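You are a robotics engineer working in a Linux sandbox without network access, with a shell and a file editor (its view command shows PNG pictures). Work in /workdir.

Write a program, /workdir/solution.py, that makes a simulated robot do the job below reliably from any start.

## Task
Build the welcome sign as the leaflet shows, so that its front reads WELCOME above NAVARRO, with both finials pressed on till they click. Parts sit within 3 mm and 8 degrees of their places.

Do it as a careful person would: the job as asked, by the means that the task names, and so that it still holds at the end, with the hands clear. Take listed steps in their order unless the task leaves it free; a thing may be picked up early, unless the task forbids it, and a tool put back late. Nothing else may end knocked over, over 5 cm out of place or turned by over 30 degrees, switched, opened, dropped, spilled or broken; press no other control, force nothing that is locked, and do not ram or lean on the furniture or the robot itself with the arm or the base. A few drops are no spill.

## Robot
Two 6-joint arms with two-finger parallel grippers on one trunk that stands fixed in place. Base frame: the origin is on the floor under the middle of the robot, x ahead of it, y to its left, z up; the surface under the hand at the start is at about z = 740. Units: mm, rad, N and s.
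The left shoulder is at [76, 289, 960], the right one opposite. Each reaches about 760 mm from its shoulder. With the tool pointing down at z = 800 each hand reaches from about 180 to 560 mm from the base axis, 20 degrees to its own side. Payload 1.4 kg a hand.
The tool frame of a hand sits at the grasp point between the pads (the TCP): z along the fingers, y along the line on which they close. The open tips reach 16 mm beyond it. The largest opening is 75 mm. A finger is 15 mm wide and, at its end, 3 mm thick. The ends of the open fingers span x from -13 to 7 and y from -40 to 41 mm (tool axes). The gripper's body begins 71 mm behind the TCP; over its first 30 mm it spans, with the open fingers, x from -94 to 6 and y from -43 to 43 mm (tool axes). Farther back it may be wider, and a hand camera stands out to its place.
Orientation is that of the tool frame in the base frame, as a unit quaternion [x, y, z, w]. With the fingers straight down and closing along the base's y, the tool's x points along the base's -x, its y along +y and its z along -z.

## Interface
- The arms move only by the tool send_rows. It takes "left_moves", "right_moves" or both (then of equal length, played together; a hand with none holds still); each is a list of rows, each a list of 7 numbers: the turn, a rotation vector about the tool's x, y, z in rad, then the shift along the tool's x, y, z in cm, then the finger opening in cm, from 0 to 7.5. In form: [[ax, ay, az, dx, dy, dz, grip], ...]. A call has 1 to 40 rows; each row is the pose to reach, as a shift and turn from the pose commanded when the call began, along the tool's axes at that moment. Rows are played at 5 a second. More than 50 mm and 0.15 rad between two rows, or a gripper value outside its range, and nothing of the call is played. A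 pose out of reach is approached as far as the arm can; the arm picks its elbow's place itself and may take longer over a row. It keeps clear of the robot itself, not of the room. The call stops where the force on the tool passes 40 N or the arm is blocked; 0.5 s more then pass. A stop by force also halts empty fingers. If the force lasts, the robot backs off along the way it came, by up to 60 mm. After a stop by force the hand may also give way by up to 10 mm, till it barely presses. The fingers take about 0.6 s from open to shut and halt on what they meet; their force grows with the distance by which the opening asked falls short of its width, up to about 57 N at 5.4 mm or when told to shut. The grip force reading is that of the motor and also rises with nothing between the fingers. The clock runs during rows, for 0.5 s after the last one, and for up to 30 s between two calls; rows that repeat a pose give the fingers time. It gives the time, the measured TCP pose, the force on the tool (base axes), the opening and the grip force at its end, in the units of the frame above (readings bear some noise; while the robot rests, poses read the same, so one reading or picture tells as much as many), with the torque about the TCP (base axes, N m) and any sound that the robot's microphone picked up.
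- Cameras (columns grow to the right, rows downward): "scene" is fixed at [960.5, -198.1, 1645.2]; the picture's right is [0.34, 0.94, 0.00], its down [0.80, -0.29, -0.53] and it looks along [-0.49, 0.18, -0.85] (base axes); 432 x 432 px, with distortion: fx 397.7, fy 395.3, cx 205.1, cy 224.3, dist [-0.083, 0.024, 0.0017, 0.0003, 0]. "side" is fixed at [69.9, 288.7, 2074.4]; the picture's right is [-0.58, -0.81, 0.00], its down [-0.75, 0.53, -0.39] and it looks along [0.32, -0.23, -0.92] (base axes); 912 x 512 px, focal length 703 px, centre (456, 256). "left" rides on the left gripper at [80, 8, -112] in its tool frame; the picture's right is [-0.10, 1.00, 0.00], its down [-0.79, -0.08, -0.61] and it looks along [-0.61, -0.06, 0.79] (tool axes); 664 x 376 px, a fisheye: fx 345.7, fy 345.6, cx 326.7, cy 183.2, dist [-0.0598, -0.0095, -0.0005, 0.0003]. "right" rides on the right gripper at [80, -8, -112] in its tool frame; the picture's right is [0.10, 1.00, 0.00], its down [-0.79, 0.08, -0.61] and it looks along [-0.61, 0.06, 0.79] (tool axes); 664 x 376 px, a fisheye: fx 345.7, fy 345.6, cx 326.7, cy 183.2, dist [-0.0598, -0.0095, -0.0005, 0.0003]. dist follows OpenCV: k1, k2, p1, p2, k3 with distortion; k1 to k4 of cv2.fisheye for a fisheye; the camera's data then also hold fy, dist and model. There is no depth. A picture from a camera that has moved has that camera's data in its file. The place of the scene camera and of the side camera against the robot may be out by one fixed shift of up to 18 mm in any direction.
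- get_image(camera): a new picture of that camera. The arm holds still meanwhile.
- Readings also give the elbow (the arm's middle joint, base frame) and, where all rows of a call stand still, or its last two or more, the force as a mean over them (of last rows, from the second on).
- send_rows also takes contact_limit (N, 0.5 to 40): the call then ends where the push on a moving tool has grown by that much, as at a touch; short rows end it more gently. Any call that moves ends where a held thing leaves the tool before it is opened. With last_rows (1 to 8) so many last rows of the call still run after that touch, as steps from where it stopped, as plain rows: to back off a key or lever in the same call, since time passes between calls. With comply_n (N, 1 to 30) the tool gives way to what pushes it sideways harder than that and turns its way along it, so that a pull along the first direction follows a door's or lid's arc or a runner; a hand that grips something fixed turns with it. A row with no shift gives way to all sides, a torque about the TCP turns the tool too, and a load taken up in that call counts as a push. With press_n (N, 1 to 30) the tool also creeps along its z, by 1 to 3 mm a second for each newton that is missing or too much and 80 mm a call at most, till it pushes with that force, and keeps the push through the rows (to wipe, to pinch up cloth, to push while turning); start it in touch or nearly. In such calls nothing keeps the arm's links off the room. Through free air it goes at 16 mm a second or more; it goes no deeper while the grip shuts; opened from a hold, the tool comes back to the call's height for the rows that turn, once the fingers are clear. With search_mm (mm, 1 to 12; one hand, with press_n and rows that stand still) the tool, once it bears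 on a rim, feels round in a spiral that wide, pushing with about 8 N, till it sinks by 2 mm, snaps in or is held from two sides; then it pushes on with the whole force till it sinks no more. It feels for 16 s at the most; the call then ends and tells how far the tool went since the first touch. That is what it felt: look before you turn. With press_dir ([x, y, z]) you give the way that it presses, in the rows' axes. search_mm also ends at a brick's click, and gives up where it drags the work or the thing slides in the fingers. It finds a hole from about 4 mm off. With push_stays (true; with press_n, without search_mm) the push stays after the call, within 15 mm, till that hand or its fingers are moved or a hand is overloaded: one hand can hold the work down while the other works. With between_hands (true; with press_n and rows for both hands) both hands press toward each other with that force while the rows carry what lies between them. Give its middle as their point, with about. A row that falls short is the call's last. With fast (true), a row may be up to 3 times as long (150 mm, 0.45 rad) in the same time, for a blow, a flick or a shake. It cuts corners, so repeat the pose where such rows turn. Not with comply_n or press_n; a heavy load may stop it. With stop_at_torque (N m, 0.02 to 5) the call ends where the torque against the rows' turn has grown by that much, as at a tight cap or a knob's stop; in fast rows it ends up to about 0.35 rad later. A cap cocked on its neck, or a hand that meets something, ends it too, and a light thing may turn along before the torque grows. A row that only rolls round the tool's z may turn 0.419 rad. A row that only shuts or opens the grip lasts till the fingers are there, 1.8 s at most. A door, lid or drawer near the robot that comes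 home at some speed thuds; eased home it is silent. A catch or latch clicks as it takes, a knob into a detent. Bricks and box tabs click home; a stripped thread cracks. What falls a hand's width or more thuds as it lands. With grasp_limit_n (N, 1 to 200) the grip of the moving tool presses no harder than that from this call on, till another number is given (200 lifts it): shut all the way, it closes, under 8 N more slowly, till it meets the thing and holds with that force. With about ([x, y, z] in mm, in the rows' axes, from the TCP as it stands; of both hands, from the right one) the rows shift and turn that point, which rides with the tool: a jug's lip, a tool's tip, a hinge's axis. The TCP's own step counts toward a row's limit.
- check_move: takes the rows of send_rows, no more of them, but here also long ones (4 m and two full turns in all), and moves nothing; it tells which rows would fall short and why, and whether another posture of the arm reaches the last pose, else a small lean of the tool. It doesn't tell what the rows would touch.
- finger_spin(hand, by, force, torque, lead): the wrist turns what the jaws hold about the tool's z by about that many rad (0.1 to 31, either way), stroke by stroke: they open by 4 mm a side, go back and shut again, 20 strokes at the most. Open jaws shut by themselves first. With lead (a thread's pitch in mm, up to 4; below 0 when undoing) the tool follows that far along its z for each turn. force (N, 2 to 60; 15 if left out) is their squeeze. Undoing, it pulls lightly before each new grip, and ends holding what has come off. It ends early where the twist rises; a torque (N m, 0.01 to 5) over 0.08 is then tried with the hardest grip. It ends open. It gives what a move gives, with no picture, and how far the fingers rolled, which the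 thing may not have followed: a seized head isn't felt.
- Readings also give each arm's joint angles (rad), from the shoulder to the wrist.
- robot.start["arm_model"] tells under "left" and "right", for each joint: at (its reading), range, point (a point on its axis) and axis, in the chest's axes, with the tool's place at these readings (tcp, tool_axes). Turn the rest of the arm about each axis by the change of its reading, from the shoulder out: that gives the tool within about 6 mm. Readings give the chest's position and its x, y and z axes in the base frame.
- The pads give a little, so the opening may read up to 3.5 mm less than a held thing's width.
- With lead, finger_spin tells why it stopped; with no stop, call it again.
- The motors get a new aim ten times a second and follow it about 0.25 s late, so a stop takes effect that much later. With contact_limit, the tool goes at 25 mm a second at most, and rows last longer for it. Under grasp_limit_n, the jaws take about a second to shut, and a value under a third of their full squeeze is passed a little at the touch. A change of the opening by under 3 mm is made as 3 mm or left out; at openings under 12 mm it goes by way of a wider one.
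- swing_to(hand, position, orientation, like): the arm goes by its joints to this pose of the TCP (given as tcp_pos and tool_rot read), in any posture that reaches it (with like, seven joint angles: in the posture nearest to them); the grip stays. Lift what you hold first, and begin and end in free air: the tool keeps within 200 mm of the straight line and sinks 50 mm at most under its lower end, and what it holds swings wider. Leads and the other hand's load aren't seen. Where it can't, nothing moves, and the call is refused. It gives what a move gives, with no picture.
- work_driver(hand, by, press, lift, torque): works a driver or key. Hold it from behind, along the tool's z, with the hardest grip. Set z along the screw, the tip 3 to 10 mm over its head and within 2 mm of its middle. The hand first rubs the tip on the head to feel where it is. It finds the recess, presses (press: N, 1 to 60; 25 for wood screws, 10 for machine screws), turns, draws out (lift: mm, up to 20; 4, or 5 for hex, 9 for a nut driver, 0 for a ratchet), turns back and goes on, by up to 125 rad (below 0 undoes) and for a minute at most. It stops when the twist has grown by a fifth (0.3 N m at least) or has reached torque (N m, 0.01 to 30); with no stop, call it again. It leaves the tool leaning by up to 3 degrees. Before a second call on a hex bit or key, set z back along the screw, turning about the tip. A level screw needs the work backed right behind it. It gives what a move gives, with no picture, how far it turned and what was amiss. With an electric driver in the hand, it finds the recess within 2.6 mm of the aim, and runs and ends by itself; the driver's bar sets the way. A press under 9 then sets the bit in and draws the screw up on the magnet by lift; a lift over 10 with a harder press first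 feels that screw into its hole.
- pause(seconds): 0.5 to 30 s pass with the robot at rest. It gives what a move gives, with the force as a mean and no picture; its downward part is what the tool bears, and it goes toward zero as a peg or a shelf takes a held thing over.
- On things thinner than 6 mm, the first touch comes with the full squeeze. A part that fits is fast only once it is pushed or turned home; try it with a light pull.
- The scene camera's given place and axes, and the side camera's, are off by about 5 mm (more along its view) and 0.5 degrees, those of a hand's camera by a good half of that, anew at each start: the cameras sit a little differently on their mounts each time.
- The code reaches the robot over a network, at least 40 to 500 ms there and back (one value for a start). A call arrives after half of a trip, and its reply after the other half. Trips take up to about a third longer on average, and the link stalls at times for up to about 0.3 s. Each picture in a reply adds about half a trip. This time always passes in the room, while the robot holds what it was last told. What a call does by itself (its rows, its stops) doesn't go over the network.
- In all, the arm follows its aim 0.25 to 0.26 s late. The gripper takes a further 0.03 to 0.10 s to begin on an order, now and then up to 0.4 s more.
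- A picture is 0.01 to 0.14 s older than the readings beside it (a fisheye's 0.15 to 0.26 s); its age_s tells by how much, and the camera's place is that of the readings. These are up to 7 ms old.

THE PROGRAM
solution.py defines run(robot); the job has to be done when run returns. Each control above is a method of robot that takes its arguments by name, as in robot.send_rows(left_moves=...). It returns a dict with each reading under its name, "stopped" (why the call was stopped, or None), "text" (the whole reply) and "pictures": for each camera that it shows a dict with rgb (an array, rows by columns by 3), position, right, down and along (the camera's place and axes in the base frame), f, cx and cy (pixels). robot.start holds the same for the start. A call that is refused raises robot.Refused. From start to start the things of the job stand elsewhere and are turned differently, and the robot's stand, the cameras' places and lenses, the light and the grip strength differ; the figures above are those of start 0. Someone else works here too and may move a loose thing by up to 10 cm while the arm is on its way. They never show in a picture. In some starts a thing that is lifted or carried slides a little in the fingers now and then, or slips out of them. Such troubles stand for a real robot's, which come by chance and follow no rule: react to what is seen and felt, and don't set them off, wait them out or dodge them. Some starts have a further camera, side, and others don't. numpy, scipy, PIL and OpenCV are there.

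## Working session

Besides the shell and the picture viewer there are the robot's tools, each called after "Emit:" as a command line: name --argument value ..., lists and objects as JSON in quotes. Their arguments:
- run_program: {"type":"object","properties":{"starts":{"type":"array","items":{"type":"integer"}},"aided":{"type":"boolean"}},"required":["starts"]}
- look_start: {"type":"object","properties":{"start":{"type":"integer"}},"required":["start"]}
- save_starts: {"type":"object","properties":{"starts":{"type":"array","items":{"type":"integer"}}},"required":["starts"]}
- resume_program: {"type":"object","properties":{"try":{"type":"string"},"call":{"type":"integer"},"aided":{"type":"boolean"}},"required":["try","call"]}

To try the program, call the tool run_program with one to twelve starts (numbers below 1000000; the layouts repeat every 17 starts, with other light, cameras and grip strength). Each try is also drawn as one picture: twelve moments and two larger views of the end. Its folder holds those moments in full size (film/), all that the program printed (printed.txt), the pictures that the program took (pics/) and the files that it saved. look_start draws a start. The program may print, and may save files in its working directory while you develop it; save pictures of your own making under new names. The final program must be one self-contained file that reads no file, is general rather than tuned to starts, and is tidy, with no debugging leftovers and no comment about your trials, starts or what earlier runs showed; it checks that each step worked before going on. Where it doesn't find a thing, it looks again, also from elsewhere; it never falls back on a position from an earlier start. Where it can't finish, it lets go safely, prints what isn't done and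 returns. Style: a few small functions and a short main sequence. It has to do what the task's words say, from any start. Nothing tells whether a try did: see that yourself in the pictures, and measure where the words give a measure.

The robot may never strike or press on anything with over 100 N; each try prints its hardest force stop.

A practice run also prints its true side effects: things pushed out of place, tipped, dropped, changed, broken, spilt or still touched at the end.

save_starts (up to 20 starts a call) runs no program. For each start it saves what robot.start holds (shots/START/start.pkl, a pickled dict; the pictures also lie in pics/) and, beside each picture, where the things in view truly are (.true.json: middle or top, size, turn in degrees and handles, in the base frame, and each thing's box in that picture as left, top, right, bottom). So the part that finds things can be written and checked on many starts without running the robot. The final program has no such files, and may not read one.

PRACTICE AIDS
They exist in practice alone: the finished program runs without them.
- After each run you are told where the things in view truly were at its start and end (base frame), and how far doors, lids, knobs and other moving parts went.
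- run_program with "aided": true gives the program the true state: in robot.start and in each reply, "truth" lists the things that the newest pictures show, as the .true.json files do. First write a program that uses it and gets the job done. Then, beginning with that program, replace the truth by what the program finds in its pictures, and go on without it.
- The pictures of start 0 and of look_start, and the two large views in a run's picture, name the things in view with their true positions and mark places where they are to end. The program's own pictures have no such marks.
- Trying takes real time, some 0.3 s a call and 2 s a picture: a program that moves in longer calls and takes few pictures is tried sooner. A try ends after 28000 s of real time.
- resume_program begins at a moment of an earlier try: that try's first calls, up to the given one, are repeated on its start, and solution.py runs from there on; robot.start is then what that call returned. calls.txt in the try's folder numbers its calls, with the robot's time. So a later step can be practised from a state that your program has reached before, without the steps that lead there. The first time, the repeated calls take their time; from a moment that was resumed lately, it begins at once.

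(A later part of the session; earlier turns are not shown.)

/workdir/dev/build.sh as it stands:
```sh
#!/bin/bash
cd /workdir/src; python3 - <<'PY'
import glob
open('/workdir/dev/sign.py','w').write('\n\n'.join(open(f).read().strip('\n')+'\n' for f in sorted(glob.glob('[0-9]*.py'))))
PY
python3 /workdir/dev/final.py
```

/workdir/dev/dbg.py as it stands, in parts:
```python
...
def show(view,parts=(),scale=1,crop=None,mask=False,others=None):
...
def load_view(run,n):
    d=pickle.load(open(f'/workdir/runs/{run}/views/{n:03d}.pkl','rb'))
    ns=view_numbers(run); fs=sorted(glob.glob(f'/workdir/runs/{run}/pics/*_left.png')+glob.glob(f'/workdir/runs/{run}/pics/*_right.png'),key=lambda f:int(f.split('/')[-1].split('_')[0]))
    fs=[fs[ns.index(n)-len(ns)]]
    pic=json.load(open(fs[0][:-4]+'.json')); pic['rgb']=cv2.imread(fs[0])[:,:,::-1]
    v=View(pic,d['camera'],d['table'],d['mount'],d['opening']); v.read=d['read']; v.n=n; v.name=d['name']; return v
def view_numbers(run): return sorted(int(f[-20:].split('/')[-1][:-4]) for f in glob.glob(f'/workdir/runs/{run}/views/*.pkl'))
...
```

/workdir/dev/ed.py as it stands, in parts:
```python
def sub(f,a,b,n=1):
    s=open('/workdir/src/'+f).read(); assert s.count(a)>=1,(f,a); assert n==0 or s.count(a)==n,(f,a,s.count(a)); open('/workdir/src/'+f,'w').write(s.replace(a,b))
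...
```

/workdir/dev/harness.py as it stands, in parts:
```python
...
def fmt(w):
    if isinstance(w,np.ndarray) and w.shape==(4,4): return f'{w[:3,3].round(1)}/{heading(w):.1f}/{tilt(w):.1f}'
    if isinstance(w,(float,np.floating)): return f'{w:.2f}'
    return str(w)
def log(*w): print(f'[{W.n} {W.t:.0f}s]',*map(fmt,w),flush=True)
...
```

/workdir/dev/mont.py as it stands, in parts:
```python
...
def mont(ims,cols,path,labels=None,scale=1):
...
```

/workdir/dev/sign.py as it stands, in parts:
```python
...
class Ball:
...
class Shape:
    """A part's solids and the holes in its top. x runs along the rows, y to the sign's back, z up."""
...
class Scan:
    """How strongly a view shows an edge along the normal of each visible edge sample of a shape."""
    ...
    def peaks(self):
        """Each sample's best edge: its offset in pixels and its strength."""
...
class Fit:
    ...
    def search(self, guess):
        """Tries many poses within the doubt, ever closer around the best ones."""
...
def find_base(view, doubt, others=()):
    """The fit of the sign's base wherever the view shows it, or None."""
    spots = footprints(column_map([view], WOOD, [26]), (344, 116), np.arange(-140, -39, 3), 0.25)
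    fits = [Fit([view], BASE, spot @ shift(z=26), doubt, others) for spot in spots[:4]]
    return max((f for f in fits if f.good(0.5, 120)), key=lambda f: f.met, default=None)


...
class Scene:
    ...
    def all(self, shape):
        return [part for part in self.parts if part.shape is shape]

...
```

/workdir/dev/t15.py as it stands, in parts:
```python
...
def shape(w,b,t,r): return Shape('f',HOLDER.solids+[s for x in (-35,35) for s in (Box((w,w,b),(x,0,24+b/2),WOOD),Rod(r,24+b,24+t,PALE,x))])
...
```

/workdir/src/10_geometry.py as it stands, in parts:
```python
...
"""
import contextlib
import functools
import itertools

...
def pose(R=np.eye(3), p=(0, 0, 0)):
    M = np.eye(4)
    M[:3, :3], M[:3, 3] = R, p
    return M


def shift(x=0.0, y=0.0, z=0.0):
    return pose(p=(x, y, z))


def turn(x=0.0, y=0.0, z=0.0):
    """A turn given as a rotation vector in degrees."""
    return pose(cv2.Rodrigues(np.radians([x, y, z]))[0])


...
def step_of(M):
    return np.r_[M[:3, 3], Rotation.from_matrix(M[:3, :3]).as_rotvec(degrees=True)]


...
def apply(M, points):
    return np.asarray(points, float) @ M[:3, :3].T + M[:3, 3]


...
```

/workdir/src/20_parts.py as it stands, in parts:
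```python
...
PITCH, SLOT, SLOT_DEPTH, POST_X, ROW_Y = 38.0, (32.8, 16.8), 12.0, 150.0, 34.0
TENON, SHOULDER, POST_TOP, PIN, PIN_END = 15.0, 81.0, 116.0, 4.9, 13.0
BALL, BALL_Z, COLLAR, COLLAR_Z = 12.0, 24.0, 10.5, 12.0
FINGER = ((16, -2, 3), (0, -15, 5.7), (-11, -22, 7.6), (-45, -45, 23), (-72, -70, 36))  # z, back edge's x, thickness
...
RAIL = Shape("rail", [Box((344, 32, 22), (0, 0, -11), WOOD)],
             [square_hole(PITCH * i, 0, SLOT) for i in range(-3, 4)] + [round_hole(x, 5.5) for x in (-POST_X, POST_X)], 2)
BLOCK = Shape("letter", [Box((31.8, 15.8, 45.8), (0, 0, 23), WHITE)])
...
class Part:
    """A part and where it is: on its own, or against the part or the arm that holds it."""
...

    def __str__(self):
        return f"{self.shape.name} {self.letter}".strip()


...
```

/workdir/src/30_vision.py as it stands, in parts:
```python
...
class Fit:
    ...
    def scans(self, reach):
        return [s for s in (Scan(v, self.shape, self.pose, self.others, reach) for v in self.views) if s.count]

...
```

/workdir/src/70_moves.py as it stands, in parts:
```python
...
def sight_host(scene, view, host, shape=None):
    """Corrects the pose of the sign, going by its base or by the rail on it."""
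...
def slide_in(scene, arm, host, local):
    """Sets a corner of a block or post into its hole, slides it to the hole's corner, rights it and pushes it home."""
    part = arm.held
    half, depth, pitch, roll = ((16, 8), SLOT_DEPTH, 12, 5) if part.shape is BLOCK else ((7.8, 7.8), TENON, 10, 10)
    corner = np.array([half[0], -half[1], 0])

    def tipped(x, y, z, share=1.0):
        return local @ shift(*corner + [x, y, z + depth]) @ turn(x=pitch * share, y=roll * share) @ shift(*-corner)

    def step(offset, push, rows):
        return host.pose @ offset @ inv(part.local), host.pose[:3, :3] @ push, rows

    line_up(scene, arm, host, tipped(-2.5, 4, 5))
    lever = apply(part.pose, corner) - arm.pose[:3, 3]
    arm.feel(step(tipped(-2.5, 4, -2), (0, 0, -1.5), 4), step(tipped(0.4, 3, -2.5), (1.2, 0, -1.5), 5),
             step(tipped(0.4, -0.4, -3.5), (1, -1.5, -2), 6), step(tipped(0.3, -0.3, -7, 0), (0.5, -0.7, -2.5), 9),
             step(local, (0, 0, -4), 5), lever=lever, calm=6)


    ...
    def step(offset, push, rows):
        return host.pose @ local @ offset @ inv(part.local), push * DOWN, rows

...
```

View /workdir/tmp/a.png

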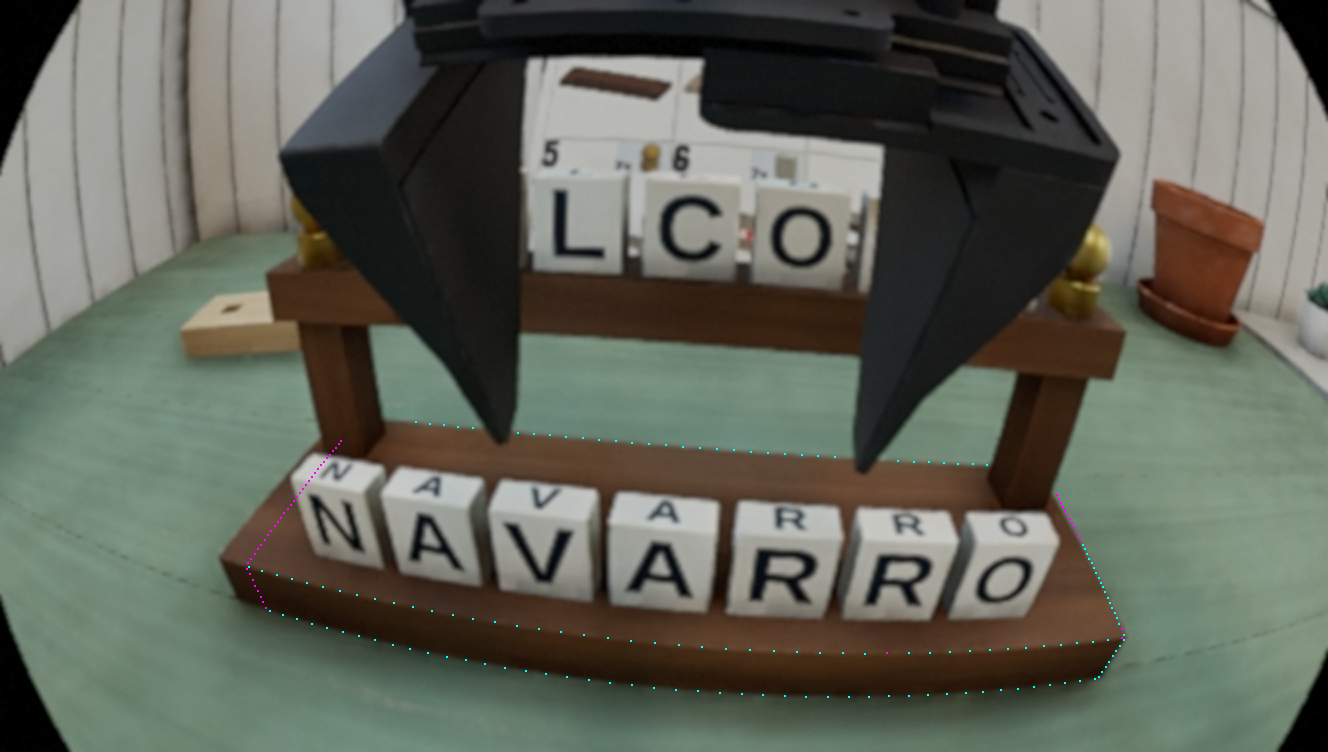

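```bash
cd /workdir && grep -B6 -A5 "TROUBLE" runs/028_start13/log.txt | cut -c1-170; echo; grep -B6 -A5 "TROUBLE" runs/028_start15/log.txt | cut -c1-170; echo;  grep -B6 -A5 "TROUBLE the rail" runs/028_start16/log.txt | cut -c1-170; grep -h "peck" runs/028*/log.txt | cut -c1-100
```

```text
[202 450s]    sits letter O [ 0.67  0.64 -0.06  1.39  0.1  -0.03]
[202 450s] == advance 12
[202 450s] take post left [626.5 398.2 740.2]/-102.9/0.0 lean 30.03 final False
[205 463s]    settled [ 0.58 -1.15  0.64] [ 0.09 -0.05 -0.26  0.18  0.06 -0.05]
[206 463s]    sight post [ 8.26 -6.28 11.99  0.5   0.3  -3.86] 0.79 107
[206 463s] lost post [618.5 391.6 752.2]/-106.7/0.6
[206 463s] TROUBLE the post is not where it was
[216 477s] found holder [629.  424.8 740.2]/-106.5/0.5 [1. 1. 1.]
[216 477s] found post [620.7 392.2 749.3]/-107.0/0.5 [1. 1. 1.]
[216 477s] == advance 12
[216 477s] take post left [620.7 392.2 749.3]/-107.0/0.5 lean 45.24 final False
[218 487s]    settled [-0.53 -0.61 -1.61] [-0.03 -0.   -0.44  0.3   0.19 -0.06]
--
[247 567s]    sits post [-0.21  1.06  0.19  1.08  0.05  0.53]
[247 567s] == advance 11
[247 567s] take post left [638.6 462.1 740. ]/-110.6/0.1 lean 45.08 final False
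[250 580s]    settled [1.36 0.32 1.99] [ 0.05 -0.05 -0.06  0.13 -0.11  0.31]
[251 580s]    sight post [ 3.93 -0.47 13.35  0.33  0.78  1.84] 0.79 99
[251 580s] lost post [636.8 458.6 753.3]/-108.8/0.9
[251 580s] TROUBLE the post is not where it was
[261 596s] lost holder [629.  424.8 740.2]/-106.5/0.5
[261 596s] found holder [616.4 332.3 740.2]/-139.8/0.5 [0.99 0.99 1.  ]
[261 596s] found post [645.7 355.6 749.3]/-139.4/0.7 [1. 1. 1.]
[261 596s] == advance 11
[261 596s] take post left [645.7 355.6 749.3]/-139.4/0.7 lean 60.08 final False

[470 1078s]    sunk 0.73
[473 1083s] == advance 3
[473 1083s] take letter O right [ 367.4 -416.6  739.9]/160.9/0.7 lean 25.16 final True
[475 1092s]    settled [0.97 0.03 0.22] [-0.07  0.15 -0.42  0.46 -0.1   0.09]
[476 1092s]    sight letter O [-1.66  2.61 -1.71  0.02 -0.15  0.61] 0.89 70
[476 1092s] lost letter O [ 368.1 -419.6  738.2]/161.5/0.5
[476 1092s] TROUBLE the letter O is the other way round
[486 1112s] found letter [ 367.4 -418.3  739.9]/-19.1/0.1 [0.99 1.   1.  ]
[486 1112s] == advance 3
[486 1112s] take letter O right [ 367.4 -418.3  739.9]/-19.1/0.1 lean 19.95 final True
[488 1121s]    settled [-0.24  0.49 -0.73] [ 0.03  0.02 -0.25  0.11 -0.24 -0.03]
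[489 1121s]    sight letter O [ 0.78  2.7  -1.1   0.07  0.03 -0.06] 0.84 70

[301 746s]    sits post [ 0.08  1.77 -1.05  1.01  0.26 -0.14]
[301 746s] == advance 10
[301 746s] take rail left [337.9  -5.3 762. ]/-85.4/0.4 lean 29.57 final True
[303 754s]    settled [-1.01  0.62 -0.18] [ 0.06 -0.12 -0.15 -0.11  0.02  0.01]
[304 754s]    sight rail [  1.06 -15.56   2.93  -0.26  -0.52  -0.96] 0.22 409
[304 754s] lost rail [337.9  -5.3 762. ]/-85.4/0.4
[304 754s] TROUBLE the rail is not where it was
[315 775s] found rail [298.9  72.5 762.2]/-85.8/0.6 [1. 1. 1.]
[315 775s] == advance 10
[315 775s] take rail left [298.9  72.5 762.2]/-85.8/0.6 lean 0.55 final False
[318 789s]    settled [-0.26  0.33  0.2 ] [ 0.05 -0.2   0.   -0.11 -0.05 -0.05]
[319 789s]    sight rail [-0.16 -0.86  1.02  0.05 -0.58 -0.53] 0.98 210
[304 708s]    peck [0. 0. 0. 0.] [22.36 21.4 ]
[340 811s]    peck [0. 0. 0. 0.] [4.33 4.33]
[371 887s]    peck [0. 0. 0. 0.] [15.76 15.76]
[372 891s]    peck [-0.   1.9 -0.   1.9] [16.07 16.07]
[373 896s]    peck [-0.  -1.9 -0.  -1.9] [15.97 15.97]
[374 900s]    peck [-1.65  0.95 -1.65  0.95] [15.98 15.98]
[375 904s]    peck [ 1.65 -0.95  1.65 -0.95] [5.72 5.72]
[311 791s]    peck [0. 0. 0. 0.] [19.23 21.43]
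[346 897s]    peck [0. 0. 0. 0.] [16.2 16.2]
[347 902s]    peck [-0.   1.9 -0.   1.9] [16.2 16.2]
[348 906s]    peck [-0.  -1.9 -0.  -1.9] [5.17 5.17]
[395 1038s]    peck [0. 0. 0. 0.] [16.18 16.18]
[396 1043s]    peck [-0.   1.9 -0.   1.9] [15.92 15.92]
[397 1047s]    peck [-0.  -1.9 -0.  -1.9] [4.84 4.84]
[283 599s]    peck [0. 0. 0. 0.] [28.6  34.77]
[284 603s]    peck [0.  0.  0.  1.9] [28.35 34.83]
[285 607s]    peck [ 0.   0.   0.  -1.9] [25.47 25.05]
[320 694s]    peck [0. 0. 0. 0.] [16.31 16.31]
[321 698s]    peck [-0.   1.9 -0.   1.9] [16.42 16.42]
[322 702s]    peck [-0.  -1.9 -0.  -1.9] [4.73 4.73]
[349 762s]    peck [0. 0. 0. 0.] [16.31 16.31]
[350 766s]    peck [-0.   1.9 -0.   1.9] [15.91 15.91]
[351 771s]    peck [-0.  -1.9 -0.  -1.9] [15.52 15.52]
[352 775s]    peck [-1.65  0.95 -1.65  0.95] [15.92 15.92]
[353 779s]    peck [ 1.65 -0.95  1.65 -0.95] [15.73 15.73]
[354 783s]    peck [-1.65 -0.95 -1.65 -0.95] [15.76 15.76]
[355 787s]    peck [1.65 0.95 1.65 0.95] [15.61 15.61]
[356 791s]    peck [-0.   3.6 -0.   3.6] [15.19 15.19]
[357 795s]    peck [-2.31  2.76 -2.31  2.76] [15.59 15.59]
[358 799s]    peck [-3.55  0.63 -3.55  0.63] [15.23 15.23]
[359 803s]    peck [-3.12 -1.8  -3.12 -1.8 ] [5.65 5.65]
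[344 854s]    peck [0. 0. 0. 0.] [23.71 22.89]
[380 958s]    peck [0. 0. 0. 0.] [16.16 16.16]
[381 963s]    peck [-0.   1.9 -0.   1.9] [15.91 15.91]
[382 967s]    peck [-0.  -1.9 -0.  -1.9] [4.86 4.86]
[409 1037s]    peck [0. 0. 0. 0.] [16.09 16.09]
[410 1041s]    peck [-0.   1.9 -0.   1.9] [16.3 16.3]
[411 1046s]    peck [-0.  -1.9 -0.  -1.9] [5.33 5.33]
[323 751s]    peck [0. 0. 0. 0.] [23.87 24.81]
[382 902s]    peck [0. 0. 0. 0.] [16.41 16.41]
[383 906s]    peck [-0.   1.9 -0.   1.9] [16.44 16.44]
[384 911s]    peck [-0.  -1.9 -0.  -1.9] [5.58 5.58]
[304 694s]    peck [0. 0. 0. 0.] [21.62 23.83]
[340 793s]    peck [0. 0. 0. 0.] [16.11 16.11]
[341 797s]    peck [-0.   1.9 -0.   1.9] [15.81 15.81]
[342 801s]    peck [-0.  -1.9 -0.  -1.9] [5.2 5.2]
[374 876s]    peck [0. 0. 0. 0.] [16.52 16.52]
[375 880s]    peck [-0.   1.9 -0.   1.9] [16.66 16.66]
[376 884s]    peck [-0.  -1.9 -0.  -1.9] [4.45 4.45]
```

```bash
cd /workdir/dev && grep -n "finial" ../runs/028_start14/log.txt | cut -c1-140 | head -30 && cat > t31.py <<'EOF'
from harness import *
run='028_start14'
import re
L=open(f'/workdir/runs/{run}/log.txt').read().splitlines()
ns=[int(l[1:].split()[0]) for l in L if 'sight finial' in l]
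ims=[]
for n in ns[:8]:
    v=load_view(run,n)
    if v.opening if hasattr(v,'opening') else False: pass
    ims.append(show(v,[],4,(apply(v.tool,[2,0,26]),330,420),False))
mont(ims,4,'/workdir/tmp/a.png',ns[:8])
EOF
python3 t31.py
```

```text
16:[80 138s] found finial [ 684.4 -171.7  740. ]/-89.6/0.0 [0.98 1.   1.  ]
17:[80 138s] found finial [ 743.7 -201.   740.1]/-89.8/0.0 [1. 1. 1.]
250:[316 802s] take finial right [ 684.4 -171.7  740. ]/-89.6/0.0 lean 45.03 final False
254:[321 819s]    sight finial [-3.5  -1.98  1.13 -0.01 -0.06  0.63] 0.86 50
257:[325 828s]    sight finial [ 0.18  0.76 -1.46  0.68 -0.04 -0.  ] 0.84 37
259:[328 840s]    sight finial [ 0.07 -0.51  0.1  -0.48 -0.02  0.  ] 0.82 38
263:[333 855s] take finial left [360.8 274.4 740. ]/-38.3/0.5 lean 20.45 final True
265:[337 873s]    sight finial [ 2.97  1.38  2.38 -0.03  0.09 -0.61] 0.95 44
268:[341 882s]    sight finial [-0.48 -0.48 -0.52  0.03  0.2   0.  ] 0.90 30
269:[343 887s]    sight finial [-0.05 -0.32  0.37 -0.07  0.18 -0.01] 0.97 32
273:[345 892s]    sight finial [ 0.   -0.38  0.18 -0.17  0.06 -0.  ] 0.91 32
281:[352 916s] take finial left [475.  194.9 853.6]/-104.2/0.0 lean 8.00 final False
291:[363 943s] take finial right [ 743.7 -201.   740.1]/-74.8/0.0 lean 54.99 final False
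294:[368 959s]    sight finial [ 0.31 -3.06  0.11  0.   -0.09  1.08] 0.86 51
297:[372 968s]    sight finial [ 0.16  0.71 -1.75 -1.58 -0.17  0.01] 0.86 43
299:[374 977s]    sight finial [ 0.18 -0.36  0.27  0.31 -0.01 -0.  ] 0.81 32
306:[382 1002s] take finial right [ 591.1 -238.6  740. ]/-104.2/0.5 lean 19.59 final True
309:[386 1015s]    sight finial [ 1.52  1.31  1.52 -0.01 -0.05  0.28] 0.77 43
312:[390 1023s]    sight finial [ 0.02 -0.75 -0.5  -0.13  0.08 -0.  ] 0.94 31
313:[392 1029s]    sight finial [-0.02 -0.13  0.26 -0.18  0.09 -0.01] 0.71 31
317:[394 1033s]    sight finial [ 0.01 -0.31  0.15 -0.24  0.1  -0.01] 0.77 31
325:[401 1057s] take finial right [ 481.4 -106.1  853.3]/-65.3/0.0 lean 8.00 final False
```

View /workdir/tmp/a.png

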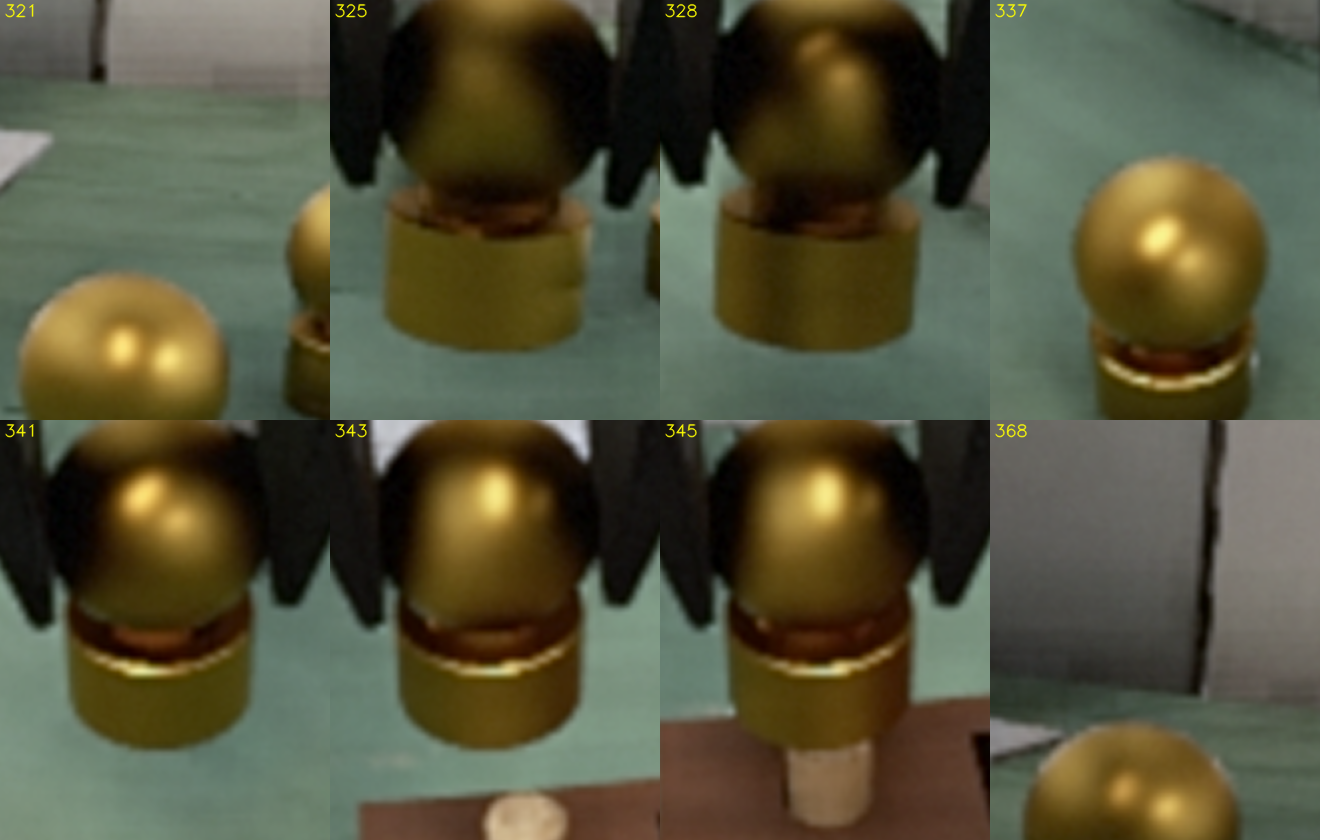

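```bash
cd /workdir/dev && cat > t32.py <<'EOF'
from harness import *
import re
data=[]
for run in ('028_start14','028_start13','028_start8','028_start15','028_start16','028_start7'):
    L=open(f'/workdir/runs/{run}/log.txt').read().splitlines()
    for i,l in enumerate(L):
        m=re.search(r'take finial \w+ \[(.*?)\]/(.*?)/',l)
        if m and float(m.group(1).split()[2])<760:
            s=next(x for x in L[i:] if 'sight' in x)
            if float(s.split(']')[-1].split()[0])<.7: continue
            n=int(s[1:].split()[0]); p=np.array(m.group(1).split(),float)
            v=load_view(run,n); g=shift(*p)
            f=Fit([v],FINIAL,g,(5,5,4,.3,.3,0))
            data.append((v,f.pose))
print(len(data))
def cost(cr,bz,cz,ret=False):
    sh=Shape('finial',[Ball(12,bz,BRASS),Rod(cr,0,cz,BRASS)],symmetry=24)
    r=[];dz=[]
    for v,g in data:
        f=Fit([v],sh,g,(5,5,5,.2,.2,0),search=False)
        s=Scan(v,sh,f.pose,(),2); o,w=s.peaks(); r.append(np.minimum(np.abs(o[w>.3]),1)); dz.append(f.pose[2,3]-740)
    return np.sqrt(np.mean(np.hstack(r)**2)),len(np.hstack(r)),np.mean(dz)
for cr in (10.5,10.75,11,11.25):
    for bz in (24,25,26,27):
        print(cr,bz,np.round(cost(cr,bz,12),3))
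EOF
python3 t32.py
```

```text
20
10.5 24 [  0.43 777.     2.94]
10.5 25 [  0.47 788.     1.48]
10.5 26 [  0.56 770.     0.07]
10.5 27 [  0.52 621.     0.79]
10.75 24 [  0.45 777.     2.57]
10.75 25 [  0.48 789.     1.  ]
10.75 26 [  0.58 785.    -0.51]
10.75 27 [  0.56 680.    -0.06]
11 24 [  0.49 769.     2.16]
11 25 [  0.52 776.     0.45]
11 26 [  0.58 780.    -1.13]
11 27 [  0.59 689.    -1.03]
11.25 24 [  0.54 755.     1.83]
11.25 25 [  0.55 766.    -0.04]
11.25 26 [  0.58 748.    -1.61]
11.25 27 [  0.6  684.    -1.69]
```

```bash
cd /workdir/dev && python3 - <<'EOF'
s=open('t32.py').read()
s=s[:s.index('def cost')]+'''
def cost(br,cr,bz,cz):
    sh=Shape('finial',[Ball(br,bz,BRASS),Rod(cr,0,cz,BRASS)],symmetry=24)
    r=[];dz=[]
    for v,g in data:
        f=Fit([v],sh,g,(5,5,5,.2,.2,0),search=False)
        s=Scan(v,sh,f.pose,(),2); o,w=s.peaks(); r.append(np.minimum(np.abs(o[w>.3]),1)); dz.append(f.pose[2,3]-740)
    return np.sqrt(np.mean(np.hstack(r)**2)),len(np.hstack(r)),np.mean(dz),np.std(dz)
R=[((br,cr,bz),cost(br,cr,bz,12)) for br in (12,12.25,12.5) for cr in (10.25,10.5,10.75,11) for bz in (23,23.5,24,24.5,25)]
for a,b in sorted(R,key=lambda x:x[1][0])[:24]: print(a,np.round(b,3))
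'''
open('t32.py','w').write(s)
EOF
python3 t32.py; cd ..; grep -h -A3 "take letter.* 7[34][0-9]\.[0-9]*\]" runs/028*/log.txt | grep "sight letter" | sed 's/.*\[\([^]]*\)\] [0-9.]* [0-9]*$/\1/' | awk '{x+=$1;y+=$2;z+=$3;n++} END{print x/n,y/n,z/n,n}'
```

```text
20
(12, 10.5, 24) [  0.43 777.     2.94   2.26]
(12, 10.75, 24.5) [  0.44 782.     1.65   2.13]
(12, 10.5, 24.5) [  0.44 786.     2.06   2.19]
(12.25, 10.75, 24.5) [  0.45 777.     0.77   1.91]
(12.5, 11, 25) [  0.45 771.    -1.43   1.74]
(12, 10.75, 24) [  0.45 777.     2.57   2.2 ]
(12.25, 11, 24.5) [  0.46 777.     0.38   1.88]
(12.25, 10.75, 25) [  0.46 790.    -0.04   1.8 ]
(12.25, 11, 25) [  0.46 788.    -0.39   1.8 ]
(12.25, 10.75, 24) [  0.47 769.     1.56   2.16]
(12, 10.5, 25) [  0.47 788.     1.48   1.92]
(12, 10.25, 24) [  0.47 775.     3.27   2.31]
(12.25, 10.5, 25) [  0.47 787.     0.32   1.82]
(12.25, 10.5, 24.5) [  0.47 782.     1.21   1.92]
(12, 10.25, 24.5) [  0.47 780.     2.37   2.22]
(12.5, 11, 24.5) [  0.48 761.    -0.46   1.79]
(12.25, 11, 24) [  0.48 768.     1.15   2.07]
(12, 10.5, 23.5) [  0.48 781.     3.65   2.34]
(12.5, 10.75, 25) [  0.48 770.    -0.96   1.8 ]
(12, 10.75, 23.5) [  0.48 779.     3.3    2.27]
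(12, 10.75, 25) [  0.48 789.     1.     1.86]
(12, 10.25, 25) [  0.49 787.     1.76   1.92]
(12, 11, 24) [  0.49 769.     2.16   2.15]
(12, 11, 24.5) [  0.49 775.     1.19   2.05]
-0.0367045 2.19364 -1.00261 88
```

```bash
cd /workdir && cat > dev/t33.py <<'EOF'
"insertion statistics"
import sys,glob,re,numpy as np
np.set_printoptions(precision=2,suppress=True,linewidth=170)
R={}
for f in sorted(sum((glob.glob(f'/workdir/runs/{r}_*/log.txt') for r in sys.argv[1:]),[])):
    kind=None
    for l in open(f):
        m=re.search(r'take (\w+) .*?(left|right).*lean ([\d.]+)',l)
        if m: kind=m.group(1); who=m.group(2); lean=m.group(3)
        m=re.search(r'miss \[(.*)\]',l)
        if m: miss=np.array(m.group(1).split(),float)
        m=re.search(r'seated\? \[(.*)\]',l)
        if m:
            v=np.array(m.group(1).split(),float); ok=v[2]<(6.5 if kind=='finial' else 4)
            R.setdefault((kind,ok),[]).append(v)
            if not ok: print(f.split('/')[-2],l[:12],kind,who,lean,v[:4],'miss',miss[:4])
for k,v in sorted(R.items()): v=np.array(v); print(k,len(v),v.mean(0),v.std(0))
EOF
python3 dev/t33.py 024 025 028
```

```text
024_start0 [402 786s]   finial right 35.02 [-0.38  4.52 15.28  1.59] miss [-0.92 -1.03 -0.44 -0.55]
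024_start0 [411 803s]   finial right 35.02 [-0.12  3.96 15.51  1.41] miss [-1.32 -1.27 -0.24 -0.26]
024_start0 [418 817s]   finial right 35.02 [ 0.66  4.14 16.19  1.35] miss [-0.51 -0.1  -0.42 -0.2 ]
024_start1 [282 587s]   post right 29.35 [-0.17  0.53 16.27  0.46] miss [ 0.91 -1.32  0.55  0.09]
024_start1 [290 606s]   post right 29.35 [ 1.36  0.99 16.12  0.52] miss [ 0.2  -2.06 -0.94 -1.26]
024_start1 [360 758s]   rail left 29.79 [-2.69  1.46 24.95  2.57] miss [ 0.93 -0.49 -2.21  0.12]
024_start1 [367 774s]   rail left 29.79 [-2.91  2.49 26.28  2.65] miss [-0.8   0.48 -0.75 -0.11]
024_start1 [374 790s]   rail left 29.79 [ 4.26  2.9  25.9   1.86] miss [-1.02  0.94  1.34 -0.11]
024_start1 [381 806s]   rail left 29.79 [-2.83  2.22 25.8   2.73] miss [ 0.47 -0.77  0.9   0.3 ]
024_start1 [388 822s]   rail left 29.79 [-4.48  3.03 26.53  2.91] miss [-1.67  1.54 -0.57 -0.27]
024_start2 [332 754s]   post left 40.29 [ 1.75  4.49 14.76  1.45] miss [ 0.32 -0.06  2.18 -0.71]
024_start2 [338 772s]   post left 40.29 [ 1.87  3.95 14.98  1.2 ] miss [ 0.07 -0.2  -1.04 -0.11]
024_start2 [346 795s]   post left 40.29 [ 2.31  3.06 14.42  0.78] miss [ 0.11  0.47 -0.77 -0.06]
024_start2 [353 818s]   post left 40.29 [ 2.3   4.56 15.11  1.25] miss [-0.69  1.16 -0.48  0.88]
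024_start2 [361 841s]   post left 40.29 [ 2.42  4.31 14.71  1.3 ] miss [ 0.19  0.1   0.48 -0.5 ]
024_start2 [439 1060s]  rail left 29.46 [-4.86  3.11 25.64  2.5 ] miss [-1.89 -0.24 -1.14 -0.55]
024_start2 [483 1185s]  finial left 20.45 [ 1.17  3.62 14.92  1.41] miss [-1.82 -0.51 -0.66  0.23]
024_start2 [516 1268s]  finial right 35.00 [-0.42  5.31 15.36  1.68] miss [-0.17 -1.74 -0.11 -0.55]
024_start2 [522 1281s]  finial right 35.00 [-0.72  5.14 14.94  1.64] miss [ 0.33 -0.66 -1.12 -0.05]
024_start2 [528 1295s]  finial right 35.00 [-0.77  7.53 14.74  2.18] miss [-1.17  0.26  1.44 -0.12]
024_start5 [330 686s]   rail left 29.36 [ 1.37  0.67 35.31  0.57] miss [-0.88 -0.04 -0.98 -0.16]
024_start5 [337 701s]   rail left 29.36 [-2.87  3.11 25.61  2.41] miss [ 0.85 -0.09  0.68  0.15]
024_start5 [379 806s]   finial left 24.59 [-0.72  5.68 16.02  1.69] miss [-1.16  1.51  0.46  0.42]
024_start5 [385 818s]   finial left 24.59 [ 0.41  5.25 16.12  1.7 ] miss [-1.17 -1.57 -0.8  -0.51]
025_start12 [231 456s]   letter right 25.04 [ 1.05 -1.93  8.01  0.02] miss [ 0.99 -0.3  -0.43 -0.26]
025_start12 [237 471s]   letter right 25.04 [ 2.14 -2.38  8.02 -0.37] miss [-1.78  0.27  0.94  0.14]
025_start12 [380 820s]   finial left 19.63 [ 2.34  3.94 16.09  1.36] miss [-0.3  -0.21 -0.39  0.12]
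025_start12 [387 838s]   finial left 19.63 [ 3.34  4.23 15.73  1.22] miss [ 0.02 -0.19  1.    0.21]
025_start12 [394 856s]   finial left 19.63 [ 1.19  3.28 15.87  1.25] miss [-0.78  0.67  0.41  0.34]
025_start6 [306 691s]   post left 19.70 [-0.05  0.91 15.3   0.46] miss [ 0.89 -0.52 -0.25 -0.35]
025_start6 [397 930s]   finial right 24.99 [ 0.97  3.89 15.75  1.51] miss [-0.31  0.96 -1.27 -0.09]
025_start9 [295 641s]   rail left 29.82 [-5.52  0.21 30.54  0.91] miss [ 0.36 -0.11  2.06  0.02]
025_start9 [302 659s]   rail left 29.82 [-4.97 -0.08 30.98  0.46] miss [-1.53 -0.07 -0.4  -0.19]
025_start9 [344 772s]   finial left 19.60 [-0.07  3.27 15.49  1.05] miss [-0.08 -0.9  -0.28 -0.09]
028_start7 [286 654s]   post left 25.34 [ 0.42  2.23 15.85  0.76] miss [ 0.35  0.61 -0.95  0.9 ]
028_start7 [292 671s]   post left 25.34 [ 0.27  1.64 15.67  0.54] miss [ 1.39  1.74 -0.04  0.32]
028_start7 [298 688s]   post left 25.34 [-0.07  3.29 15.53  0.91] miss [-0.11  0.37  0.51 -0.28]
('finial', np.False_) 14 [ 0.49  4.55 15.57  1.5  -0.16 -0.11] [1.18 1.11 0.46 0.27 0.32 0.18]
('finial', np.True_) 29 [-0.04 -1.37  3.82 -0.14 -0.04 -0.03] [0.86 1.67 0.82 0.36 0.18 0.15]
('letter', np.False_) 2 [ 1.6  -2.15  8.02 -0.17 -0.29  0.25] [0.55 0.22 0.   0.19 0.05 0.11]
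('letter', np.True_) 215 [ 0.04 -0.78 -1.5  -0.17  0.06 -0.06] [0.77 1.01 1.13 0.22 0.21 0.17]
('post', np.False_) 11 [ 1.13  2.72 15.34  0.88 -0.21 -0.07] [1.01 1.46 0.58 0.35 0.26 0.19]
('post', np.True_) 32 [ 0.13 -1.59 -0.77 -0.31  0.09 -0.  ] [0.55 0.81 0.6  0.19 0.16 0.14]
('rail', np.False_) 10 [-2.55  1.91 27.75  1.96  1.32 -0.6 ] [2.93 1.19 3.21 0.9  1.19 0.5 ]
('rail', np.True_) 16 [-0.55 -1.73 -0.74 -0.47  0.13 -0.02] [2.23 1.35 2.14 0.36 0.7  0.19]
```

```bash
cd /workdir && cp -r src tmp/src_028 && python3 - <<'EOF'
import sys; sys.path.insert(0,'/workdir/dev')
from ed import *
sub('20_parts.py','12.0, 24.0, 10.5, 12.0','12.2, 25.0, 10.8, 12.0')
sub('10_geometry.py','import contextlib\n','import contextlib\nimport copy\n')
sub('20_parts.py','''    def __str__(self):
        return f"{self''','''    def along_with(self, shape, where):
        """The part as it would stand if the one of that shape, in which it may sit, stood at this pose."""
        rider = copy.copy(self)
        if isinstance(self.host, Part):
            rider.host = Part(shape, where) if self.host.shape.name == shape.name else self.host.along_with(shape, where)
        return rider

    def __str__(self):
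        return f"{self''')
sub('30_vision.py','''        return [s for s in (Scan(v, self.shape, self.pose, self.others, reach) for v in self.views) if s.count]''',
'''        others = [part.along_with(self.shape, self.pose) for part in self.others]
        return [s for s in (Scan(v, self.shape, self.pose, others, reach) for v in self.views) if s.count]''')
sub('70_moves.py','''half, depth, pitch, roll = ((16, 8), SLOT_DEPTH, 12, 5) if part.shape is BLOCK else ((7.8, 7.8), TENON, 10, 10)''',
'''half, depth, roll, past = ((16, 8), SLOT_DEPTH, 5, 0.6) if part.shape is BLOCK else ((7.8, 7.8), TENON, 10, 2)''')
sub('70_moves.py','turn(x=pitch * share, y=roll * share)','turn(x=11 * share, y=roll * share)')
sub('70_moves.py','''step(tipped(0.4, -0.4, -3.5), (1, -1.5, -2), 6), step(tipped(0.3, -0.3, -7, 0), (0.5, -0.7, -2.5), 9),
             step(local, (0, 0, -4), 5), lever=lever, calm=6)''','''step(tipped(0.4, -past, -3.5), (1, -1.5, -2), 6), step(tipped(0.3, -past, -7, 0), (0.5, -0.7, -2.5), 9),
             step(local @ shift(y=-past / 2), (0, 0, -4), 5), lever=lever, calm=6)''')
EOF
grep -n "seat(scene" src/70_moves.py; bash dev/build.sh; cd dev; python3 - <<'EOF'
from harness import *
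for run in ('028_start16','028_start14','028_start13','028_start8','028_start15'):
    L=open(f'/workdir/runs/{run}/log.txt').read().splitlines()
    i=next(i for i,l in enumerate(L) if '== advance 0' in l); n=int(L[i][1:].split()[0]); m=int(L[i+1][1:].split()[0])
    n0,scene=pickle.load(open(f'/workdir/runs/{run}/s{n:04d}.pkl','rb'))
    sign.log=lambda *w: print(*map(fmt,w))
    print(L[i+1]); sight_host(scene,load_view(run,m),scene.base)
    for l in L[i:]:
        if 'sight rail' in l:
            print(l); sight_host(scene,load_view(run,int(l[1:].split()[0])),scene.all(RAIL)[0]); break
EOF
```

```text
211:def seat(scene, arm, host, local, turned):
222:            return check_seat(scene, arm.look(), part, 5) if part.shape is not FINIAL else None
227:def check_seat(scene, view, part, allowed):
[601 1572s]    sight base [-2.52 -5.68  1.4  -0.04  0.09  0.11] 0.49 298
   sight base [-2.49 -5.67  1.39 -0.04  0.1   0.13] 0.71 200
[562 1527s]    sight base [ 0.29 -2.23 -0.45  0.07 -0.05 -0.18] 0.73 208
   sight base [ 0.28 -2.23 -0.45  0.07 -0.05 -0.19] 0.76 199
[564 1533s]    sight rail [-2.84  1.85 -0.19 -0.67  0.02  0.27] 0.82 122
   sight rail [-2.66  1.72 -0.11 -0.18  0.09  0.32] 0.84 122
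[553 1382s]    sight base [ 0.23 -0.31  0.34  0.29  0.01 -0.08] 0.75 198
   sight base [ 0.23 -0.31  0.34  0.29  0.01 -0.08] 0.75 198
[555 1389s]    sight rail [-2.04  2.64  0.21 -0.26  0.05  0.38] 0.85 122
   sight rail [-2.07  2.68  0.13 -0.26  0.06  0.37] 0.86 122
[533 1297s]    sight base [-1.16 -3.72  0.94  0.07 -0.01 -0.08] 0.55 281
   sight base [-1.11 -3.73  0.95  0.07  0.01 -0.07] 0.75 201
[535 1303s]    sight rail [-1.64  3.19  0.66 -0.18  0.04  0.23] 0.84 122
   sight rail [-1.68  3.16  0.67 -0.19  0.05  0.22] 0.87 122
[552 1278s]    sight base [-0.18 -2.04 -0.24 -0.4   0.03 -0.07] 0.74 235
   sight base [-0.34 -3.66 -0.12  0.2  -0.03 -0.11] 0.76 199
[554 1282s]    sight rail [ 0.03  0.09  0.31 -0.31 -0.   -0.16] 0.92 121
   sight rail [ 0.09  1.79  0.34 -0.3  -0.03 -0.05] 0.92 122
```

```bash
cd /workdir/dev; python3 - <<'EOF'
from harness import *
ims=[]
for run in ('028_start16','028_start13'):
    L=open(f'/workdir/runs/{run}/log.txt').read().splitlines()
    i=next(i for i,l in enumerate(L) if '== advance 0' in l); n=int(L[i][1:].split()[0]); m=int(L[i+1][1:].split()[0])
    n0,scene=pickle.load(open(f'/workdir/runs/{run}/s{n:04d}.pkl','rb'))
    v=load_view(run,m); sight_host(scene,v,scene.base)
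    print(fmt(v.tool),v.eye)
    ims.append(show(v,[scene.base]+[p for p in scene.all(BLOCK) if p.host is scene.base],2,others=scene.parts)[330:])
mont(ims,1,'/workdir/tmp/a.png')
EOF
```

```text
[366.9  -8.7 867.8]/180.0/154.8 [246.79 -15.44 930.55]
[388.7  98.8 868.8]/-179.3/154.4 [272.36 102.16 934.89]
```

View /workdir/tmp/a.png

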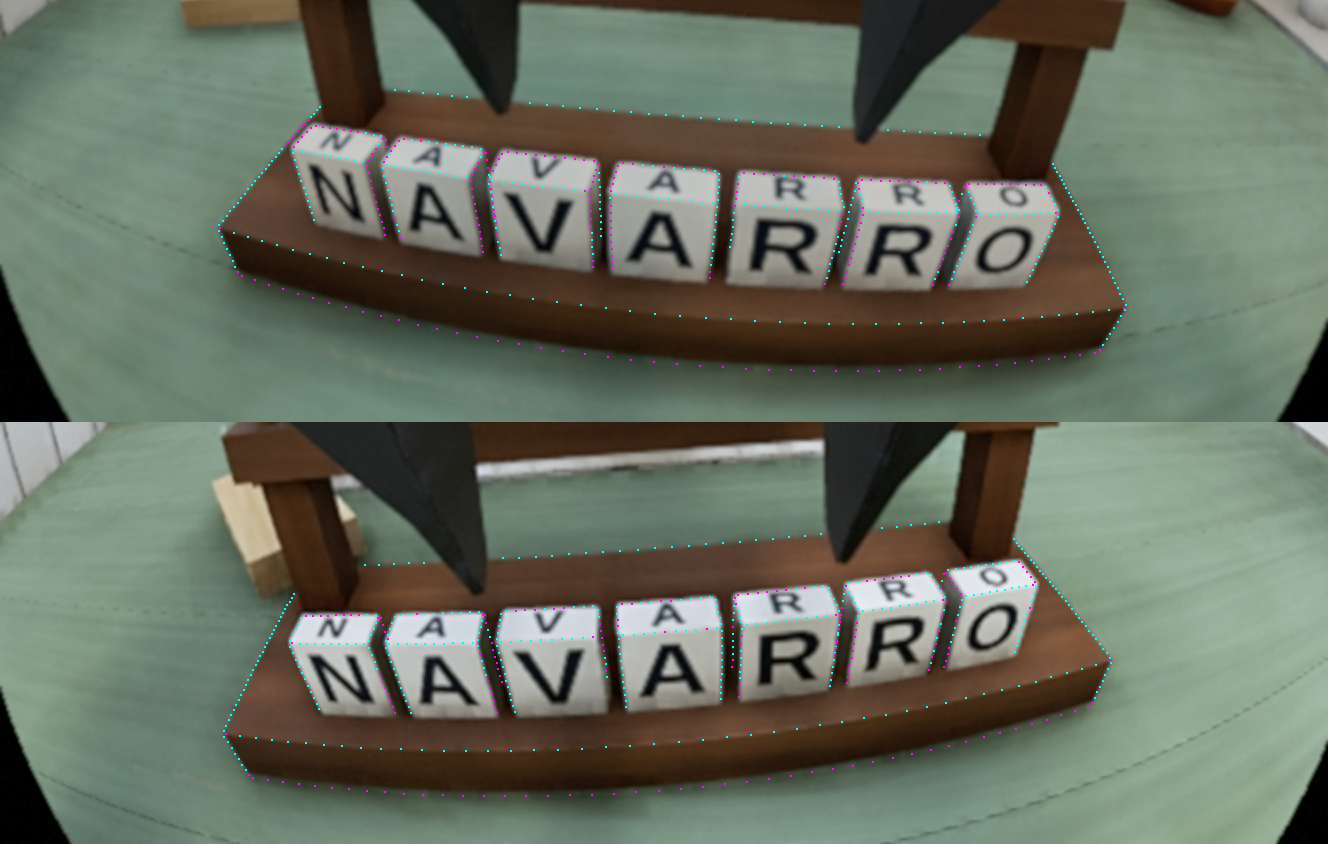

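```bash
cd /workdir/dev; python3 - <<'EOF'
from harness import *
D=[]
for run in ('028_start16','028_start13','028_start8'):
    n0,scene=pickle.load(open(sorted(glob.glob(f'/workdir/runs/{run}/s0*.pkl'))[0],'rb'))
    for n in view_numbers(run)[1:21:2]:
        v=load_view(run,n); f=find_base(v,UNCALIBRATED)
        if f: D.append((v,f.pose))
for th in (26,25,24.5,24,23.5,23,22):
    sh=Shape('base',[Box((344,116,th),(0,0,-th/2),WOOD)],BASE.holes)
    F=[Fit([v],sh,g,(3,3,3,1,1,1),search=False) for v,g in D]
    print(th,len(D),np.mean([f.share for f in F]).round(3),np.mean([step_of(inv(g)@f.pose) for f,(v,g) in zip(F,D)],0))
EOF
```

```text
26 30 0.888 [-0.02  0.01  0.    0.01 -0.   -0.01]
25 30 0.915 [-0.03 -0.    0.03 -0.   -0.   -0.02]
24.5 30 0.953 [-0.06 -0.15  0.16 -0.05 -0.02 -0.04]
24 30 0.955 [-0.06 -0.2   0.18 -0.04 -0.02 -0.04]
23.5 30 0.953 [-0.04 -0.35  0.24 -0.03 -0.03 -0.05]
23 30 0.949 [-0.08 -0.57  0.36 -0.03 -0.03 -0.04]
22 30 0.925 [-0.08 -0.65  0.43 -0.05 -0.03 -0.04]
```

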